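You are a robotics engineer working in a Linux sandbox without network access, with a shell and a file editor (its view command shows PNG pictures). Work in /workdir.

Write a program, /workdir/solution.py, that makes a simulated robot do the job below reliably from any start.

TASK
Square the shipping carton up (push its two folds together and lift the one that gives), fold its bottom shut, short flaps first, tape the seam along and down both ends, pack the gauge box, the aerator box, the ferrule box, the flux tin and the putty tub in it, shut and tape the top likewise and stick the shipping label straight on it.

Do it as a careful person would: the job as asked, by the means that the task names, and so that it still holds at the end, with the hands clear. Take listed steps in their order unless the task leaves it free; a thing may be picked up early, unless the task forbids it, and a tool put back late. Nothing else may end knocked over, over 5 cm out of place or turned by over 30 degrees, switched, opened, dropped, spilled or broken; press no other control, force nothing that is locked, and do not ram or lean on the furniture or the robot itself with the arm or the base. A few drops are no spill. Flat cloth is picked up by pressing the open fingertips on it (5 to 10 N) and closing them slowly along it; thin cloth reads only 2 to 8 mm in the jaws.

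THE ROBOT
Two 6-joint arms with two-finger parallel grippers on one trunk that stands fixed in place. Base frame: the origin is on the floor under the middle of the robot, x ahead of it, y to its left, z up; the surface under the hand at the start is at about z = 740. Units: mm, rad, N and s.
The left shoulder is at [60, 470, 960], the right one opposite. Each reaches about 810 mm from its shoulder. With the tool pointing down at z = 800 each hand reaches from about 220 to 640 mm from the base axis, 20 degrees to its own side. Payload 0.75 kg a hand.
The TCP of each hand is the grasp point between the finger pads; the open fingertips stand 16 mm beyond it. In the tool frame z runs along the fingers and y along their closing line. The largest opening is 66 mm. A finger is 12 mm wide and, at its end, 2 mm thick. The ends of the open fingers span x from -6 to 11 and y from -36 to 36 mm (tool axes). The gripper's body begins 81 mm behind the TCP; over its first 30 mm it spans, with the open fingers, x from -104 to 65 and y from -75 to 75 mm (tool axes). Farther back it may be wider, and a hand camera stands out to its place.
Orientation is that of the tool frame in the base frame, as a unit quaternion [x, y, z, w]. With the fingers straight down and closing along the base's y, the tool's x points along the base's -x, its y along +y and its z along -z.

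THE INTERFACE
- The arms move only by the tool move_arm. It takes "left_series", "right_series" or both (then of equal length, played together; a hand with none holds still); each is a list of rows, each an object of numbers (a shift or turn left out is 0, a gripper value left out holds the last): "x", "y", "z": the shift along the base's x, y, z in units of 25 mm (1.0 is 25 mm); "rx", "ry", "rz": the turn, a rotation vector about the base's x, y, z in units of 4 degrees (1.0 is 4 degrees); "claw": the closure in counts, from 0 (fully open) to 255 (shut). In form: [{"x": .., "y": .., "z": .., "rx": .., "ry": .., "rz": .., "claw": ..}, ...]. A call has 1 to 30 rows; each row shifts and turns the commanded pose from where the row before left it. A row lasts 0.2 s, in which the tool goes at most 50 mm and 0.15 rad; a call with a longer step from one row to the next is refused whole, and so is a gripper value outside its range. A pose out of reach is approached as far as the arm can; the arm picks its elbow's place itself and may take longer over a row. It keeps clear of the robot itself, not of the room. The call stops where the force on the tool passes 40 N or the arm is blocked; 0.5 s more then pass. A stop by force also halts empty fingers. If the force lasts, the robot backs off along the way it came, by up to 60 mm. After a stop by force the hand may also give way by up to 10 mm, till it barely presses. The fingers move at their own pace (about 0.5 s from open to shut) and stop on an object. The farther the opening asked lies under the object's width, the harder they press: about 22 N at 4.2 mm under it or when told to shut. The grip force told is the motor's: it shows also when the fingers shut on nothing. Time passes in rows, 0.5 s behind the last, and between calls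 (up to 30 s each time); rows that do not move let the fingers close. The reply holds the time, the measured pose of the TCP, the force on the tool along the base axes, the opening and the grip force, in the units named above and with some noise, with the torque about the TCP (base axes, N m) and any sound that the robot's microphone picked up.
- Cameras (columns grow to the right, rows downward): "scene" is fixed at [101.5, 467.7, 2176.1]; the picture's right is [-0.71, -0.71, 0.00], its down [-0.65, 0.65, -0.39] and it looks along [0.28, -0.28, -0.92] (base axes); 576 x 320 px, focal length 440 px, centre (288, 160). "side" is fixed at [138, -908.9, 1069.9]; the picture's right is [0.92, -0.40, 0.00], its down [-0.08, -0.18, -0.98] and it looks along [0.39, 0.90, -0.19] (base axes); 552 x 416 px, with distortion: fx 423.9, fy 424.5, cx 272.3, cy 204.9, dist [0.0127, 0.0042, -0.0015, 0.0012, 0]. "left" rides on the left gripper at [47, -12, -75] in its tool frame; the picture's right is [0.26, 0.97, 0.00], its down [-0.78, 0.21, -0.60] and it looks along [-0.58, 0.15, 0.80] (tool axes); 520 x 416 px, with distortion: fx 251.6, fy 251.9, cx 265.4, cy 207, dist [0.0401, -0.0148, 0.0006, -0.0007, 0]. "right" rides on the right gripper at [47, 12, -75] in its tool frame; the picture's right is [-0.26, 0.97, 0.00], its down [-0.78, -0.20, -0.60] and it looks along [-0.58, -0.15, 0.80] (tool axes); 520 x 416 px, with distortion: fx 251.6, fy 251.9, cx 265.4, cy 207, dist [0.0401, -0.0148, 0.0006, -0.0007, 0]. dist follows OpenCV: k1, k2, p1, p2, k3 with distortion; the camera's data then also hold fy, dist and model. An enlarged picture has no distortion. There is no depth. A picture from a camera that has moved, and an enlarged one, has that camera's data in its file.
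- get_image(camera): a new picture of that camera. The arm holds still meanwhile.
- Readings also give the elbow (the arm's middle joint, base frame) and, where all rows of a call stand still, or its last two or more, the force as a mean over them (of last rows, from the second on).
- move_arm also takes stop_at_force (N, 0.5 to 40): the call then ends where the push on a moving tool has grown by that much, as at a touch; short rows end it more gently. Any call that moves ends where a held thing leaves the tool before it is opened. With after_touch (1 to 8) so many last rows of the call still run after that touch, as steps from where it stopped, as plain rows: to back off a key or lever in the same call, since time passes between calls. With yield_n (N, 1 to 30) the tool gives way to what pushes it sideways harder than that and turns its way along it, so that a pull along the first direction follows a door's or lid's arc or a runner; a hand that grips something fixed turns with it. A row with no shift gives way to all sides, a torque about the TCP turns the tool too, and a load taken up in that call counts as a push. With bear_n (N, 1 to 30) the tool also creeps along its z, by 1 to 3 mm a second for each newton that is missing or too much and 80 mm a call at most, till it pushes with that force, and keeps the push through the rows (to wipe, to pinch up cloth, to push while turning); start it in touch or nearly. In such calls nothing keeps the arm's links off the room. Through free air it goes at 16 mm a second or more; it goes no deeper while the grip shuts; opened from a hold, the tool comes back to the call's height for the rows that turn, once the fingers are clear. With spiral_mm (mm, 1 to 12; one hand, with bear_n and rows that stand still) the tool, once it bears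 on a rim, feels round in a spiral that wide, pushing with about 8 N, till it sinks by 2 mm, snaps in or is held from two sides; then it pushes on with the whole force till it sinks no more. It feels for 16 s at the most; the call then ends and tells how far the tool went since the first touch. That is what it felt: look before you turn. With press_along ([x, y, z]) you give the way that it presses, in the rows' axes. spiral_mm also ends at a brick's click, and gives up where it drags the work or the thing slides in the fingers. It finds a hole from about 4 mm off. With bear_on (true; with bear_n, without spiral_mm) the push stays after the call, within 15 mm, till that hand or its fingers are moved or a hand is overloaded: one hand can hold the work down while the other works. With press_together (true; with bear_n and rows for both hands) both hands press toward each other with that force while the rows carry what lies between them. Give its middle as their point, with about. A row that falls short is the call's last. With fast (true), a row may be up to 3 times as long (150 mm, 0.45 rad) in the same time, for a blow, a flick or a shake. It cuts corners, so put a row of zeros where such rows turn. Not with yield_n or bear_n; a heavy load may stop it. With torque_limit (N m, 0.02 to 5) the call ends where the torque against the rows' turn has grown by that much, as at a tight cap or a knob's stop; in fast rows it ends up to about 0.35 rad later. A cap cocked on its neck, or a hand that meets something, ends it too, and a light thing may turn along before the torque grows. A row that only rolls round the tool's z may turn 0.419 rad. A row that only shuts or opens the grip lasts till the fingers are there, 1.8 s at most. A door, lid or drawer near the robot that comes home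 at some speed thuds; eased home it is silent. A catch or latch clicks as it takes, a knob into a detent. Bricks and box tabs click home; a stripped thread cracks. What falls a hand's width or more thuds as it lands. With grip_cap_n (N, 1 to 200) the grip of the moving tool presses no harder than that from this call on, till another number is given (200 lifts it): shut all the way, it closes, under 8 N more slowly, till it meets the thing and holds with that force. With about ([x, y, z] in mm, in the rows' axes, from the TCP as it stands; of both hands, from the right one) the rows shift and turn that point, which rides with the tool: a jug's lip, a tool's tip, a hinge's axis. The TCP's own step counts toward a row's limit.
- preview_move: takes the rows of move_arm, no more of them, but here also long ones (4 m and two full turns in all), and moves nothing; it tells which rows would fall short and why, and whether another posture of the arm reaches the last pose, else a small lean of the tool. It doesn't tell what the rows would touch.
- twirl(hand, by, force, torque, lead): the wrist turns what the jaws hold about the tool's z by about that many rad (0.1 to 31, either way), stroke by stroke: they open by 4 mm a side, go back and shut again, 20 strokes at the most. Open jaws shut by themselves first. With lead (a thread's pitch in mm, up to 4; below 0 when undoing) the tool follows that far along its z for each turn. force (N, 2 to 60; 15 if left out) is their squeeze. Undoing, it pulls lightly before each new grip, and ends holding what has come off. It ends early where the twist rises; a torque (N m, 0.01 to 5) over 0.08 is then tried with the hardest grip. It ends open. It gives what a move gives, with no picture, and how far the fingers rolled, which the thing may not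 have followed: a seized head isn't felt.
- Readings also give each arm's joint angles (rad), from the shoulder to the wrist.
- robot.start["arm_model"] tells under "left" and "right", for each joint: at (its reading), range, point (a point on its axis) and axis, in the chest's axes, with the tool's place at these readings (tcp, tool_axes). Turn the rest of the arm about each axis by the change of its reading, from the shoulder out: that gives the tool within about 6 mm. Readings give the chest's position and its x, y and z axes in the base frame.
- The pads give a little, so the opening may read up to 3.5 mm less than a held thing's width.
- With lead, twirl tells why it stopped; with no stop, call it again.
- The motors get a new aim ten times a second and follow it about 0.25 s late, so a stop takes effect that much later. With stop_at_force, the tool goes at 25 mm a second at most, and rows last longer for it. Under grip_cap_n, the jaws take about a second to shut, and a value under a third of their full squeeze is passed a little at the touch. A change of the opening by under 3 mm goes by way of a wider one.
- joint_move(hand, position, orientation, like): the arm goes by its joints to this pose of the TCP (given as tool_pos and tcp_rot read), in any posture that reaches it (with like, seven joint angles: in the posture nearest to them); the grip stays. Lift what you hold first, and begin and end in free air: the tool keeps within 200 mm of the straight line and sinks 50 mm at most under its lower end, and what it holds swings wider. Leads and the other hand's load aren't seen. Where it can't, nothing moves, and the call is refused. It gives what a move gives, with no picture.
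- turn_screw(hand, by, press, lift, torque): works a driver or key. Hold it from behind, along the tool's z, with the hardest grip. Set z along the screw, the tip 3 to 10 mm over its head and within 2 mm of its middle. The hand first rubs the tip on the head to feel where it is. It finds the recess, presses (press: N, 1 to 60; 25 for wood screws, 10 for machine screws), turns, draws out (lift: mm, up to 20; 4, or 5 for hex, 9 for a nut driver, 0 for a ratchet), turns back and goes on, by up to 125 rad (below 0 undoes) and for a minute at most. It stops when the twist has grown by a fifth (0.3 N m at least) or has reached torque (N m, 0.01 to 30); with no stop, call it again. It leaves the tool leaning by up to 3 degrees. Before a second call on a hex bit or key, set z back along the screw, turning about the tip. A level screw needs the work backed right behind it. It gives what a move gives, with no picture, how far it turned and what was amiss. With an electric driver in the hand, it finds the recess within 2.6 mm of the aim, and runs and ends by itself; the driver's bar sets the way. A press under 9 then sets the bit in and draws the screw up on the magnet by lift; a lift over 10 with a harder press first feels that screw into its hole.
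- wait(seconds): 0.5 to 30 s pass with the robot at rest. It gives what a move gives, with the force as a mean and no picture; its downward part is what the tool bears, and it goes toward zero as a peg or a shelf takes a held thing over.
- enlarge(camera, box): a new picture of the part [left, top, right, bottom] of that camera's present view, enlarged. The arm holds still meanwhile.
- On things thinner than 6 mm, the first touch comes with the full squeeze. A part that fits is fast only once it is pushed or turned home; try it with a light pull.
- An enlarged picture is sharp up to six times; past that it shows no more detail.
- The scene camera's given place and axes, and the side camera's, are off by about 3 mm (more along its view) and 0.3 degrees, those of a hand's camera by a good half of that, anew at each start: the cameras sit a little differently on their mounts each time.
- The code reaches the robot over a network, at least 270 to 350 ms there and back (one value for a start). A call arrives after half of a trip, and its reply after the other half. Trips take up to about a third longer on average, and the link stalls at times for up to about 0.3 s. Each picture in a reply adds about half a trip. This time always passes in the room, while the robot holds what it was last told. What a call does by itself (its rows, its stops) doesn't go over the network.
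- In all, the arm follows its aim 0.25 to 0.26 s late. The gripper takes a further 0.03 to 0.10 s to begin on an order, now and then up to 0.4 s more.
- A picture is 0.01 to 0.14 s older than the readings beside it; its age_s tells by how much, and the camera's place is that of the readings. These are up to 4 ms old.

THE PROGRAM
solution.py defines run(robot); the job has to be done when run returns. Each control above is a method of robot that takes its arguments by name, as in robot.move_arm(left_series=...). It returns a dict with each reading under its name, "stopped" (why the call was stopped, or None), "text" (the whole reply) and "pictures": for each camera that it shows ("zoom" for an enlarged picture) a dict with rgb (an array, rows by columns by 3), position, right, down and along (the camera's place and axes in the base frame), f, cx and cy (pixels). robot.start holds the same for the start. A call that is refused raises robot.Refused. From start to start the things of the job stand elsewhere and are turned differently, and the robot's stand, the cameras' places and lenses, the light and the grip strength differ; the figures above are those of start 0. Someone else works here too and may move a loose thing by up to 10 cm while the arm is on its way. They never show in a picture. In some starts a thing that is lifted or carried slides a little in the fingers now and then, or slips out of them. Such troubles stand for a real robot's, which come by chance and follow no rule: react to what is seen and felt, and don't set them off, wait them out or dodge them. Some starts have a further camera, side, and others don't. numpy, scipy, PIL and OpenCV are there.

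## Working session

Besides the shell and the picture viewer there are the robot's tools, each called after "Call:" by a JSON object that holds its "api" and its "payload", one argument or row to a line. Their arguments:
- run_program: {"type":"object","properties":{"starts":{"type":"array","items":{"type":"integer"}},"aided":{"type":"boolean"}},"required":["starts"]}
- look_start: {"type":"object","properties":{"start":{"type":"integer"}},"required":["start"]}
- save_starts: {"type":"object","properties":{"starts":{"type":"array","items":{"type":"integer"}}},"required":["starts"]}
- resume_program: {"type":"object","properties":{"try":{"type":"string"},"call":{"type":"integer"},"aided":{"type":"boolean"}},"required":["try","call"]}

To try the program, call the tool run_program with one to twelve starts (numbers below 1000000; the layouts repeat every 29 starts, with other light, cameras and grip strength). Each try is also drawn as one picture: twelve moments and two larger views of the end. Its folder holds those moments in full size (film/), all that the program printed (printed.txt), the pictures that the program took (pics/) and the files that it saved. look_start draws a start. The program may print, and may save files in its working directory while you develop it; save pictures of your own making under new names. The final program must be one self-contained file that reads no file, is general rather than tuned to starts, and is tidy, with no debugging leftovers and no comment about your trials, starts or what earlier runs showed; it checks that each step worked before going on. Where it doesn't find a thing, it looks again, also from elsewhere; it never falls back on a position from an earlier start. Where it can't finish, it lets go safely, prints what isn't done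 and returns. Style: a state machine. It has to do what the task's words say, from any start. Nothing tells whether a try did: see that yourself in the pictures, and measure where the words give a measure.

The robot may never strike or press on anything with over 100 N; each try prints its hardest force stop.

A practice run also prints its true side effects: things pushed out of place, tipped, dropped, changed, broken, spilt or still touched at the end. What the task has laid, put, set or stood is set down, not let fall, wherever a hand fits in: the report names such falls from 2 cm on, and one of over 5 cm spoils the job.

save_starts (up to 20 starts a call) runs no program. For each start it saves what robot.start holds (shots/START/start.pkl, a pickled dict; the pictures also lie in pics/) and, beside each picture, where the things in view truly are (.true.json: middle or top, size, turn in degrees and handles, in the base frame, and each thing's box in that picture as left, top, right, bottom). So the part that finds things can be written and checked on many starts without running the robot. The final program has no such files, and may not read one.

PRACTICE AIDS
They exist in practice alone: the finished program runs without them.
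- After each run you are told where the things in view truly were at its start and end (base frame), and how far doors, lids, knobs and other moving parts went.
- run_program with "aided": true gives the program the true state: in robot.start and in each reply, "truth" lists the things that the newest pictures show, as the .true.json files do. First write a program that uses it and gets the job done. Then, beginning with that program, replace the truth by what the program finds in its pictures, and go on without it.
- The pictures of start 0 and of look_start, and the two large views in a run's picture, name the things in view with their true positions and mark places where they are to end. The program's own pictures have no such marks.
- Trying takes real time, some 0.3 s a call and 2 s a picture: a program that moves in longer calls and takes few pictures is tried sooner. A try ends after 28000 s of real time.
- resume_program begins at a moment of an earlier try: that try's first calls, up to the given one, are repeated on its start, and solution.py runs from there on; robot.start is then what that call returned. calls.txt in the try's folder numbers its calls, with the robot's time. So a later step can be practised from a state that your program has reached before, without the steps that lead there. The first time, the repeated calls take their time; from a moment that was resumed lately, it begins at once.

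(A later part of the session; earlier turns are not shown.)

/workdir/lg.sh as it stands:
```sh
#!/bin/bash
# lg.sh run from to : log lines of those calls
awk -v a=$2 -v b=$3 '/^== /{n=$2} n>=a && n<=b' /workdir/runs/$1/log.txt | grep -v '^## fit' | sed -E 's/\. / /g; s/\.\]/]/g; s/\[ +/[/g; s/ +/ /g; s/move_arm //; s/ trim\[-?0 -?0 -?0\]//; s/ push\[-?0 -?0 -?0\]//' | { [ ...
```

```bash
cd /workdir && ./lg.sh 058_start6 176 200 | cut -c1-330; grep -h "out of reach" runs/*/log.txt | cut -c1-260 | sort | uniq | head -8
```

```text
176 1 l t410.3 | l p[236 402 992] miss[-1 0 -6] r1 F[2 -3 1] w44.5
177 enlarge scene |## spot carton True [410.6 -93.7 -27.5 89.4 -5.8 -3.4 -0 0.6] true [362.0, -171.0, 876.0] -28.0
178 27 r t417.4 | r p[587 -150 1037] miss[2 0 -13] r1 F[-8 -4 -2] w45.6
179 3 r t419.1 | r p[588 -149 1038] miss[1 -1 -13] r1 F[-7 -4 -2] w66.2
180 28 l t425.6 | l p[305 21 1080] miss[-1 1 -6] r1 F[-1 8 -2] w44.5
181 3 l t427.2 | l p[306 20 1081] miss[-2 2 -7] r2 F[-1 6 -2] w9.4
182 4 lr t428.9 | l p[311 5 1001] miss[-1 1 -7] r1 F[0 -1 3] w9.4 | r p[586 -148 997] miss[0 -4 -8] r2 F[18 9 4] w66.2
183 2 lr t430.1 | l p[311 6 994] miss[-1 -0 0] r1 trim[-1 1 -7] F[-0 -0 3] w9.4 | r p[585 -151 988] miss[1 -1 1] r2 trim[0 -4 -8] F[18 8 3] w66.2
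184 2 r t431.4 | r p[587 -152 1001] miss[-1 1 -12] r2 trim[1 -5 -7] F[-15 -7 -4] w66.2
185 2 lr t432.9 | l p[326 -3 994] miss[-1 1 0] r1 trim[-1 1 -7] F[-4 8 -1] push[1 -0 0] w9.4 | r p[573 -146 990] miss[-1 2 -1] r2 trim[1 -5 -7] F[4 -0 -1] push[-1 0 0] w66.0
186 3 lr t434.4 | l p[347 -16 989] miss[1 2 -2] r2 trim[-1 1 -7] F[-6 9 2] push[3 -2 -2] w9.5 | r p[547 -131 984] miss[-1 1 -3] r2 trim[1 -4 -8] F[16 5 5] push[-3 2 -2] w65.7
187 3 lr t436.2 | l p[366 -24 968] miss[-2 2 -2] r2 trim[-1 2 -8] F[-6 7 4] push[3 -1 -4] w9.6 | r p[522 -118 959] miss[3 -2 2] r2 trim[0 -3 -10] F[13 6 4] push[-3 1 -4] w65.7
188 3 lr t437.7 | l p[368 -20 941] miss[-2 -3 3] r1 trim[-2 4 -9] F[0 -4 9] push[2 -1 -7] w9.6 | r p[515 -114 934] miss[9 -5 5] r3 trim[2 -5 -9] F[2 2 6] push[-2 1 -7] w65.9
189 2 lr t439.0 | l p[360 -15 921] miss[-0 -5 8] r0 trim[-3 2 -7] F[4 -2 10] push[-0 0 -9] w9.3 | r p[524 -120 916] miss[6 -2 7] r3 trim[8 -8 -6] F[-8 -1 5] push[0 -0 -9] w65.9
190 4 l t440.7 | l p[359 -13 915] miss[-6 -3 5] r1 trim[-1 1 -7] F[6 -7 16] push[-0 0 -16] w9.3
191 3 r t442.3 | r p[528 -128 900] miss[1 6 9] r2 trim[1 -5 -7] F[3 5 5] push[3 -1 -7] w65.9
192 3 r t443.8 | r p[533 -126 899] miss[-4 5 -5] r1 trim[2 -1 -2] F[1 3 6] push[4 -2 -5] w65.9
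193 5 r t445.7 | r p[521 -119 890] miss[5 -1 4] r2 trim[1 -5 -7] F[7 6 2] push[0 -0 -4] w44.4
194 2 r t447.2 | r p[521 -120 893] miss[3 1 1] r3 trim[4 -5 -5] F[-3 -1 -1] push[0 -0 -3] w23.5 | !! stopped in row 2 (right hand): the held thing left the tool; the commanded pose is now the measured one
195 1 l t449.1 | l p[353 -9 912] miss[-0 -7 8] r3 F[2 5 2] push[0 0 -16] w9.3
196 4 r t450.3 | r p[518 -117 893] miss[6 -2 1] r3 F[-5 -1 0] push[0 0 -3] w23.0 | !! stopped in row 2 (right hand): the held thing left the tool; the commanded pose is now the measured one
197 1 l t451.4 | l p[354 -9 913] miss[-2 -7 7] r2 F[0 -0 0] push[0 0 -16] w9.3 | !! stopped in row 1 (right hand): the held thing left the tool; the commanded pose is now the measured one |## TROUBLE fold a move was cut short: stopped in row 1 (right hand): the held thing left the tool; the commanded pose is now the bb=-1 lb=119
   !! left hand out of reach, approached as far as the arm can: row 10 (row 10: joint 4 at its end (1 is at the shoulder); short by 10.0 mm and 0.105 rad)
   !! left hand out of reach, approached as far as the arm can: row 11 (row 11: joint 6 at its end (1 is at the shoulder); short by 9.0 mm and 0.105 rad)
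   !! left hand out of reach, approached as far as the arm can: row 13 (row 13: joint 6 at its end (1 is at the shoulder); short by 22.0 mm and 0.052 rad)
   !! left hand out of reach, approached as far as the arm can: row 18 (row 18: the arm can't take that pose from this posture; short by 15.0 mm and 0.07 rad)
   !! left hand out of reach, approached as far as the arm can: row 19 (row 19: the arm can't take that pose from this posture; short by 4.0 mm and 0.017 rad)
   !! left hand out of reach, approached as far as the arm can: row 20 (row 20: joint 6 at its end (1 is at the shoulder); short by 2.0 mm and 0.087 rad)
   !! left hand out of reach, approached as far as the arm can: row 7 (row 7: joint 6 at its end (1 is at the shoulder); short by 11.0 mm and 0.052 rad)
   !! left hand out of reach, approached as far as the arm can: row 8 (row 8: joint 4 at its end (1 is at the shoulder); short by 12.0 mm and 0.087 rad)
```

```bash
cd /workdir && ls fin exp && wc -l fin/*.py && cat resume.txt && grep MARK runs/058_start6/log.txt
```

```text
exp:
box2.py
e1.py
e10.py
e11.py
e12.py
e13.py
e14.py
e15.py
e16.py
e17.py
e18.py
e19.py
e2.py
e20.py
e21.py
e22.py
e23.py
e24.py
e25.py
e3.py
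e4.py
e5.py
e6.py
e7.py
e8.py
e9.py
f1.py
flip.py
full.py
gun.py
o1.py
pack.py
sq.py
sq2.py
top.py
tr.py

fin:
a_base.py
b_kin.py
c_rig.py
d_things.py
dev.py
e_sight.py
f_eye.py
g_items.py
h_square.py
i_fold.py
j_turn.py
k_tape.py
l_label.py
y_job.py
   132 fin/a_base.py
   109 fin/b_kin.py
   281 fin/c_rig.py
   102 fin/d_things.py
    84 fin/dev.py
   183 fin/e_sight.py
   244 fin/f_eye.py
   195 fin/g_items.py
   236 fin/h_square.py
   116 fin/i_fold.py
    71 fin/j_turn.py
   123 fin/k_tape.py
    58 fin/l_label.py
   134 fin/y_job.py
  2068 total
057_start6 135
## MARK stand@136
## MARK place@153
## MARK place@171
## MARK fold@175
```

```bash
cd /workdir && cat fin/a_base.py fin/b_kin.py fin/c_rig.py
```

```text
import copy
import itertools
import math
from collections import namedtuple

import cv2
import numpy as np
from scipy.ndimage import map_coordinates
from scipy.optimize import least_squares
from scipy.spatial.transform import Rotation

# ---------------------------------------------------------------- geometry (mm, degrees, N)

TABLE = 740.0
SIDES = LEFT, RIGHT = 'left', 'right'
SIGN, OTHER = {LEFT: 1.0, RIGHT: -1.0}, {LEFT: RIGHT, RIGHT: LEFT}
X, Y, Z = np.eye(3)
ZERO = np.zeros(3)
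TIP = 16.0 * Z
CUBE = np.array(list(itertools.product((-1.0, 1.0), repeat=3)))

# Where a hand is to be, the force it is to push with there, and its opening (None: as it is).
Pose = namedtuple('Pose', 'p R push gap', defaults=(ZERO, None))
Box = namedtuple('Box', 'centre R half')


class Trouble(Exception):
    """A step did not go as planned."""


def vec(*a):
    return np.array(a, float)


def norm(v):
    return float(np.linalg.norm(v))


def unit(v):
    return np.asarray(v, float) / norm(v)


def sin(deg):
    return math.sin(math.radians(deg))


def cos(deg):
    return math.cos(math.radians(deg))


def heading(deg):
    return vec(cos(deg), sin(deg), 0)


def bearing(v):
    return math.degrees(math.atan2(v[1], v[0]))


def wrap(deg, period=360):
    return (deg + period / 2) % period - period / 2


def level(p, z):
    return vec(p[0], p[1], z)


def spin(w):
    """The rotation by the vector w (rad)."""
    return cv2.Rodrigues(np.asarray(w, float))[0]


def rot(axis, deg):
    return spin(unit(axis) * math.radians(deg))


def turn_between(A, B):
    """The rotation vector (rad) that takes A to B."""
    return Rotation.from_matrix(B @ A.T).as_rotvec()


def angle(A, B):
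    return math.degrees(math.acos(np.clip((np.trace(B @ A.T) - 1) / 2, -1, 1)))


def aim(z, y=None, x=None):
    """The tool's orientation with the fingers along z and the closing line near y, or its x near x."""
    z = unit(z)
    x = unit(np.cross(np.cross(z, x) if y is None else y, z))
    return np.column_stack([x, np.cross(z, x), z])


def lean(way, dip):
    """Fingers pointing along a level direction and down by dip, closing level, the camera below."""
    return aim(way * cos(dip) - Z * sin(dip), x=-way * sin(dip) - Z * cos(dip))


def touch(point, R, tip=TIP, push=ZERO, gap=None):
    """The pose that brings a point of the tool to a point of the room."""
    return Pose(point - R @ np.asarray(tip, float), R, push, gap)


def shifted(pose, by):
    return Pose(pose.p + by, pose.R, ZERO, pose.gap)


def blend(a, b, t, point=ZERO):
    """The pose at t on the way from a to b, on which the given point of the tool goes straight."""
    R = spin(turn_between(a.R, b.R) * t) @ a.R
    p = (a.p + a.R @ point) * (1 - t) + (b.p + b.R @ point) * t - R @ point
    return Pose(p, R, a.push * (1 - t) + b.push * t, b.gap)


def upright(centre, yaw, size):
    return Box(np.asarray(centre, float), rot(Z, yaw), np.asarray(size, float) / 2)


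def corners(box):
    return box.centre + (CUBE * box.half) @ box.R.T


def bounds(points):
    """The box round a symmetric set of points."""
    centre = points.mean(0)
    R = np.linalg.svd(points - centre, full_matrices=False)[2].T
    return Box(centre, R, np.abs((points - centre) @ R).max(0))


def distance(points, box):
    """Signed distance of points from a box."""
    q = np.abs((points - box.centre) @ box.R) - box.half
    return np.linalg.norm(np.maximum(q, 0), axis=-1) + np.minimum(q.max(-1), 0)


# ---------------------------------------------------------------- the arm's shape and joints (rad)

UPPER, UPPER_BEND, FORE, HAND = 305.9, 0.1974, 300.0, 199.7
Q_MIN = vec(-3.054, -1.815, 0.035, -3.054, -1.833, -3.054)
Q_MAX = vec(3.054, 1.222, 3.107, 3.054, 2.199, 3.054)
TRUNK = upright((0, 0, 410), 0, (310, 1200, 820))
# Balls (x, y, z, radius) that fill a finger, from its pad outward, and the rest of the hand.
FINGER_BALLS = np.array([[2.5, 1, 10, 6], [1, 2, -12, 13], [0, 4, -46, 25]], float)
HAND_BALLS = np.array([[x, y, -85, 17] for x in (-14, 14) for y in (-58, -29, 0, 29, 58)]
                      + [[0, 0, -125, 35], [0, 0, -165, 35], [0, 0, -200, 42],
                         [-55, 0, -107, 27], [-86, 0, -107, 27], [47, 0, -78, 22]], float)


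def shoulder(h):
    return vec(60, 470 * SIGN[h], 960)


def about_y(a):
    c, s = math.cos(a), math.sin(a)
    return np.array([[c, 0, s], [0, 1, 0], [-s, 0, c]])


def about_z(a):
    c, s = math.cos(a), math.sin(a)
    return np.array([[c, -s, 0], [s, c, 0], [0, 0, 1]])


def forward(h, q):
    """The TCP, the tool's orientation, the joints' axes and a point on each of them."""
    m, s = -SIGN[h], shoulder(h)
    A = about_z(m * q[0])
    elbow = s + A @ about_y(q[1] + UPPER_BEND)[:, 2] * UPPER
    B = A @ about_y(q[1] + q[2])
    wrist = elbow + B[:, 2] * FORE
    C = B @ about_z(m * q[3])
    R = C @ about_y(q[4]) @ about_z(m * q[5])
    axes = np.array([m * Z, A[:, 1], A[:, 1], m * B[:, 2], C[:, 1], m * R[:, 2]])
    return wrist + R[:, 2] * HAND, R, axes, np.array([s, s, elbow, wrist, wrist, wrist])


def postures(h, pose):
    """The two sets of joint angles for a pose; the arm is stretched where the pose is too far."""
    m = -SIGN[h]
    w = pose.p - pose.R[:, 2] * HAND - shoulder(h)
    d = min(max(norm(w), 60), UPPER + FORE - 0.5)
    yaw, slope = math.atan2(w[1], w[0]), math.atan2(math.hypot(w[0], w[1]), w[2])
    upper = slope - math.acos((d * d + UPPER ** 2 - FORE ** 2) / (2 * d * UPPER))
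    fore = slope + math.acos((d * d + FORE ** 2 - UPPER ** 2) / (2 * d * FORE))
    W = (about_z(yaw) @ about_y(fore)).T @ pose.R
    return [vec(m * yaw, upper - UPPER_BEND, fore - upper + UPPER_BEND, m * math.atan2(k * W[1, 2], k * W[0, 2]),
                k * math.acos(min(max(W[2, 2], -1), 1)), m * math.atan2(k * W[2, 1], -k * W[2, 0])) for k in (1, -1)]


def posture_near(h, pose, q):
    return min((q + wrap(k - q, 2 * math.pi) for k in postures(h, pose)), key=lambda k: np.abs(k - q).sum())


def slack(q):
    """How far a posture is from the joints' ends, a stretched elbow and a straight wrist."""
    return min((q - Q_MIN).min(), (Q_MAX - q).min(), abs(q[4]) - 0.1, q[2] - 0.45)


def trace(h, poses, q):
    """The postures, from one near q on, that lead the hand through the poses."""
    found = [posture_near(h, poses[0], q)]
    for a, b in zip(poses, poses[1:]):
        n = 1 + int(max(norm(b.p - a.p) / 40, angle(a.R, b.R) / 10))
        for i in range(1, n + 1):
            found.append(posture_near(h, b if i == n else blend(a, b, i / n), found[-1]))
    return found


def between(a, b):
    """Postures in small steps from a to b, but for one long step in which the wrist passes through straight."""
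    if a[4] * b[4] < 0:
        middle = a + (b - a) * a[4] / (a[4] - b[4])
        before, after = (np.r_[middle[:4], math.copysign(0.35, k[4]), middle[5]] for k in (a, b))
        return between(a, before) + [after] + between(after, b)
    n = math.ceil(max(np.abs(b - a)[:3].max() / 0.07, np.abs(b - a).max() / 0.1))
    return [a + (b - a) * i / n for i in range(1, n + 1)]


def ease(way):
    """The least slack along a list of postures; below zero where the arm cannot follow it."""
    swing = np.abs(np.diff(way, axis=0)).max(initial=0)
    return min(min(map(slack, way)), 0.9 - swing)


def hand_balls(pose, gap, held=()):
    fingers = [(FINGER_BALLS + vec(0, gap / 2, 0, 0)) * vec(1, side, 1, 1) for side in (1, -1)]
    balls = np.vstack([*fingers, HAND_BALLS, *held])
    return np.column_stack([pose.p + balls[:, :3] @ pose.R.T, balls[:, 3]])


def arm_balls(h, q, gap, held=()):
    p, R, _, joints = forward(h, q)
    forearm = [[*(joints[2] * t + joints[3] * (1 - t)), 38] for t in (0.2, 0.4, 0.6, 0.8, 1.0)]
    return np.vstack([hand_balls(Pose(p, R), gap, held), forearm])


def clearance(balls, boxes, others=None):
    """The least distance of balls from boxes and from other balls."""
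    least = min([(distance(balls[:, :3], box) - balls[:, 3]).min() for box in boxes], default=1000.0)
    if others is not None:
        apart = np.linalg.norm(balls[:, None, :3] - others[:, :3], axis=2) - balls[:, 3:] - others[:, 3]
        least = min(least, apart.min())
    return least


# ---------------------------------------------------------------- moving the arms

LAG = np.radians([0.3, 0.6, 0.5, 0.22, 0.18, 0.28])   # by which friction keeps each joint behind its aim
STIFFNESS = vec(70, 220, 220, 35, 65, 12) * 1000      # N mm / rad
SAG = (3.6, 4.0, 5.0)                                 # weight of upper arm, forearm and hand that the motors leave
OPEN = 66.0


class Arm:
    """One arm: what it reads, how far that is off, and what it was last told."""

    def __init__(self, side, reply):
        self.side = side
        self.error = np.zeros(9)   # of the joints' readings (degrees) and of the shoulder's place
        self.let_go()
        self.read(reply)
        self.restart()
        self.told = self.command(self.goal)   # it hangs under its aim from the outset

    def let_go(self):
        self.point, self.weight, self.held = TIP, 0.0, ()

    def read(self, reply):
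        h = self.side
        self.joints = np.array(reply[h + '_joint angles'], float)[[0, 1, 3, 4, 5, 6]]
        self.reading = Pose(np.array(reply[h + '_tool_pos'], float),
                            Rotation.from_quat(reply[h + '_tcp_rot']).as_matrix())
        self.width = reply[h + '_gripper_width']

    def correct(self, pose, joints, error=None):
        """The true pose of something that rides on the hand, from the pose read for it."""
        error = self.error if error is None else error
        p0, R0 = forward(self.side, joints)[:2]
        p1, R1 = forward(self.side, joints + np.radians(error[:6]))[:2]
        D = R1 @ R0.T
        return Pose(p1 + error[6:] + D @ (pose.p - p0), D @ pose.R)

    def recalibrate(self, error):
        self.q = self.q + np.radians(error - self.error)[:6]
        self.error = error
        self.goal = self.pose_in(self.q)

    def pose_in(self, q):
        p, R = forward(self.side, q)[:2]
        return Pose(p + self.error[6:], R)

    def pose(self):
        return self.correct(self.reading, self.joints)

    def miss(self):
        """From where the tool's working point is to where it should be."""
        now = self.pose()
        return self.goal.p - now.p + (self.goal.R - now.R) @ self.point

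    def restart(self):
        """The robot has made the measured pose the commanded one."""
        self.told, self.goal, self.gap = self.reading, self.pose(), self.width
        self.q = self.joints + np.radians(self.error[:6])
        self.trim, self.play = np.zeros(3), np.zeros(6)

    def balls(self, q=None):
        return arm_balls(self.side, self.q if q is None else q, self.gap, self.held)

    def command(self, pose):
        """The pose to ask for so that the soft arm gets to this one and pushes as wanted."""
        q = posture_near(self.side, Pose(pose.p + self.trim - self.error[6:], pose.R), self.q)
        self.play = np.clip(self.play + (q - self.q) / math.radians(0.4), -1, 1)
        self.q = q
        p, R, axes, joints = forward(self.side, q)
        torque = np.cross(axes, p + R @ self.point - joints) @ pose.push
        loads = [((joints[1] + joints[2]) / 2, SAG[0], 2), ((joints[2] + joints[3]) / 2, SAG[1], 3),
                 (joints[3] + 90 * R[:, 2], SAG[2], 6), (p + R @ self.point / 2, self.weight, 6)]
        for centre, weight, n in loads:
            torque[:n] += np.cross(axes[:n], centre - joints[:n])[:, 2] * weight
        return Pose(*forward(self.side, q - np.radians(self.error[:6]) + LAG * self.play + torque / STIFFNESS)[:2])

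    def row(self, pose):
        """The next row of move_arm on the way to a pose."""
        want = self.command(pose)
        shift, turn = want.p - self.told.p, turn_between(self.told.R, want.R)
        shift *= min(1, 49 / (norm(shift) + 1e-9))
        turn *= min(1, 0.148 / (norm(turn) + 1e-9))
        self.told, self.goal = Pose(self.told.p + shift, spin(turn) @ self.told.R), pose
        row = dict(zip(('x', 'y', 'z', 'rx', 'ry', 'rz'), map(float, [*shift / 25, *np.degrees(turn) / 4])))
        if pose.gap is not None and abs(pose.gap - self.gap) > 3:
            row['claw'], self.gap = claw(pose.gap), pose.gap
        return row


def claw(gap):
    return round(255 * (1 - min(max(gap, 0), OPEN) / OPEN))


class Rig:
    """Both arms and the cameras; `room` holds the boxes that free moves keep away from."""

    def __init__(self, robot):
        self.robot = robot
        self.arm = {h: Arm(h, robot.start) for h in SIDES}
        self.room = {'trunk': [TRUNK], 'table': [upright((600, 0, TABLE - 200), 0, (800, 1500, 400))]}
        self.heard = []

    def call(self, name, **arguments):
        reply = getattr(self.robot, name)(**arguments)
        for arm in self.arm.values():
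            if arm.side + '_tool_pos' in reply:
                arm.read(reply)
        self.heard += [line[7:] for line in reply['text'].split('\n') if line.startswith('heard')]
        return reply

    def send(self, series):
        """Plays rows; says why they were cut short, if they were."""
        for i in range(0, len(next(iter(series.values()))), 30):
            reply = self.call('move_arm', **{h + '_series': rows[i:i + 30] for h, rows in series.items()})
            why = reply['stopped'] or ('out of reach' if 'out of reach' in reply['text'] else None)
            if why:
                idle = {h: arm.goal for h, arm in self.arm.items() if h not in series and norm(arm.goal.push) > 0}
                for h, arm in self.arm.items():
                    if reply['stopped'] or h in series:
                        arm.restart()
                if idle and reply['stopped']:
                    self.move(idle)
                return why
        return None

    def move(self, paths, step=35, turn=7, still=0, must=True):
        """Leads each hand through its poses, the two in step, by at most step mm and turn degrees a row."""
        paths = {h: [path] if isinstance(path, Pose) else path for h, path in paths.items()}
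        series = {h: [] for h in paths}
        for i in range(max(map(len, paths.values()))):
            legs = {h: (self.arm[h].goal, path[min(i, len(path) - 1)], self.arm[h].gap) for h, path in paths.items()}
            n = max(1, *(math.ceil(max((norm(b.p - a.p) + 1.5 * norm(b.push - a.push)) / step, angle(a.R, b.R) / turn))
                         for a, b, _ in legs.values()))
            for h, (a, b, gap) in legs.items():
                stages = 0 if b.gap is None else max(1, int(abs(b.gap - gap) / 5))
                for k in range(1, n + 1):
                    opening = gap + (b.gap - gap) * (k * stages // n) / stages if stages else None
                    series[h].append(self.arm[h].row(blend(a, b, k / n, self.arm[h].point)._replace(gap=opening)))
        why = self.send({h: rows + [{}] * still for h, rows in series.items()})
        if why and must:
            raise Trouble('a move was cut short: ' + why[:90])
        return not why

    def go(self, h, *poses, **pace):
        return self.move({h: list(poses)}, **pace)

    def shift(self, h, by, **pace):
        return self.go(h, shifted(self.arm[h].goal, by), **pace)

    def settle(self, *hands, rounds=2, within=1.5):
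        """Takes out what the free hands are still off their aim."""
        for _ in range(rounds):
            off = [h for h in hands if norm(self.arm[h].miss()) > within]
            if not off:
                return
            for h in off:
                self.nudge(h, self.arm[h].miss())
            self.move({h: self.arm[h].goal for h in off}, still=1)

    def nudge(self, h, by):
        trim = self.arm[h].trim + by
        self.arm[h].trim = trim * min(1, 30 / (norm(trim) + 1e-9))

    def follow(self, paths, **pace):
        """Like move, but makes up after each pose for what the work has held the hands back by."""
        before = {h: self.arm[h].trim for h in paths}
        for i in range(max(map(len, paths.values()))):
            poses = {h: path[min(i, len(path) - 1)] for h, path in paths.items()}
            if not self.move(poses, must=False, **pace):
                self.move(poses, **pace)
            for h in paths:
                self.nudge(h, 0.6 * self.arm[h].miss())
        for h in paths:
            self.arm[h].trim = before[h]

    def grip(self, gaps):
        """Opens or shuts resting hands; a gap of zero grips hard."""
        for h, gap in gaps.items():
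            self.arm[h].gap = gap
        self.send({h: [{'claw': claw(gap)}, {}, {}] for h, gap in gaps.items()})

    def holds(self, h, width):
        return width - 5 < self.arm[h].width < width + 6 and self.arm[h].width > 1

    def clasp(self, h, width):
        """Shuts a hand; tells whether something of that width is in it."""
        self.grip({h: 0})
        return self.holds(h, width)

    def wait(self, seconds):
        self.call('wait', seconds=seconds)

    def obstacles(self, but=()):
        return [box for name, boxes in self.room.items() if name not in but for box in boxes]

    def rate(self, h, poses, but=None, squeeze=0):
        """The best posture to begin the poses in, and a mark for them that is above zero if they can be done."""
        best = None
        for q in postures(h, poses[0]):
            way = trace(h, poses, q)
            mark = min(ease(way), 0.3)
            if but is not None and mark > 0:
                gap = OPEN if poses[0].gap is None else poses[0].gap
                balls = np.vstack([arm_balls(h, k, gap, self.arm[h].held) for k in way])
                mark = min(mark, (clearance(balls, self.obstacles(but)) + squeeze) / 60)
            mark *= 1 - (0.03 * np.abs(q - self.arm[h].q).sum() + 0.4 * (q[4] < 0)) * np.sign(mark)
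            if best is None or mark > best[0]:
                best = mark, q
        return best

    def enter(self, h, *plans, but=None, bias=0.0):
        """Goes through free air to the first pose of the best plan, and tells which that is."""
        marks = [self.rate(h, plan, but) for plan in plans]
        i = max(range(len(plans)), key=lambda k: marks[k][0] - bias * k)
        if marks[i][0] < -0.08:
            raise Trouble(f'the {h} arm has no good way to do the next move')
        self.travel(h, marks[i][1], plans[i][0].gap)
        return i

    def routes(self, h, q):
        """Lists of postures from the present one to q, the shorter ones first."""
        def raised(k, by):
            p, R = forward(h, k)[:2]
            inward = unit(level(shoulder(h) - p, 0))
            for back in (0, 40, 80, 120):
                high = posture_near(h, Pose(p + by * Z + back * inward, R), k)
                if high[2] > 0.5 and np.abs(high - k).max() < 1.2 and (np.clip(high, Q_MIN, Q_MAX) == high).all():
                    return high
            return k - vec(0, by / 450, 0, 0, 0, 0)

        now = self.arm[h].q
        yield [now, q]
        for a, b in sorted(itertools.product((0, 70, 150, 250), repeat=2), key=sum)[1:]:
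            yield [now, raised(now, a), raised(q, b), q]
        for a, yaw in itertools.product((70, 150), ((now[0] + q[0]) / 2, 0.2)):
            start, end = raised(now, a), raised(q, a)
            yield [now, start, vec(yaw, -0.6, 1.9, *start[3:]), vec(yaw, -0.6, 1.9, *end[3:]), end, q]

    def travel(self, h, q, gap=None):
        """Takes the arm to a posture by a way that keeps clear of the room and of the other arm."""
        arm, other, boxes = self.arm[h], self.arm[OTHER[h]].balls(), self.obstacles()
        ends = [clearance(arm.balls(k), boxes, other) for k in (arm.q, q)]
        best = None
        for route in self.routes(h, q):
            way = [k for a, b in zip(route, route[1:]) for k in between(a, b)]
            room = [clearance(arm.balls(k), boxes, other) - min(25, ends[0] + 4 * i, ends[1] + 4 * (len(way) - 1 - i))
                    for i, k in enumerate(way)]
            if best is None or min(room, default=0) > best[0]:
                best = min(room, default=0), way
            if best[0] > -3:
                break
        if best[0] < -20:
            raise Trouble(f'no free way for the {h} arm')
        arm.trim = np.zeros(3)
        for bent_up, way in itertools.groupby(best[1] or [q], key=lambda k: k[4] > 0):
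            way = list(way)
            if bent_up != (arm.q[4] > 0):
                self.jump(h, way[0])
            if not self.go(h, *map(arm.pose_in, way), step=48, turn=8.4, must=False) or np.abs(arm.joints - way[-1]).max() > 0.5:
                self.jump(h, way[-1])
        if gap is not None and abs(gap - arm.gap) > 3:
            self.grip({h: gap})

    def jump(self, h, q):
        """Lets the robot itself find the way to a posture."""
        arm = self.arm[h]
        arm.q, pose = q, arm.pose_in(q)
        want = arm.command(pose)
        try:
            reply = self.call('joint_move', hand=h, position=want.p.tolist(), like=np.insert(q, 2, 0).tolist(),
                              orientation=Rotation.from_matrix(want.R).as_quat().tolist())
        except self.robot.Refused as refusal:
            arm.q = arm.joints + np.radians(arm.error[:6])
            raise Trouble(f'the {h} arm cannot get there: {refusal}')
        arm.told, arm.goal = want, pose
        if reply['stopped']:
            for each in self.arm.values():
                each.restart()
            raise Trouble('a move was cut short: ' + reply['stopped'][:90])
```

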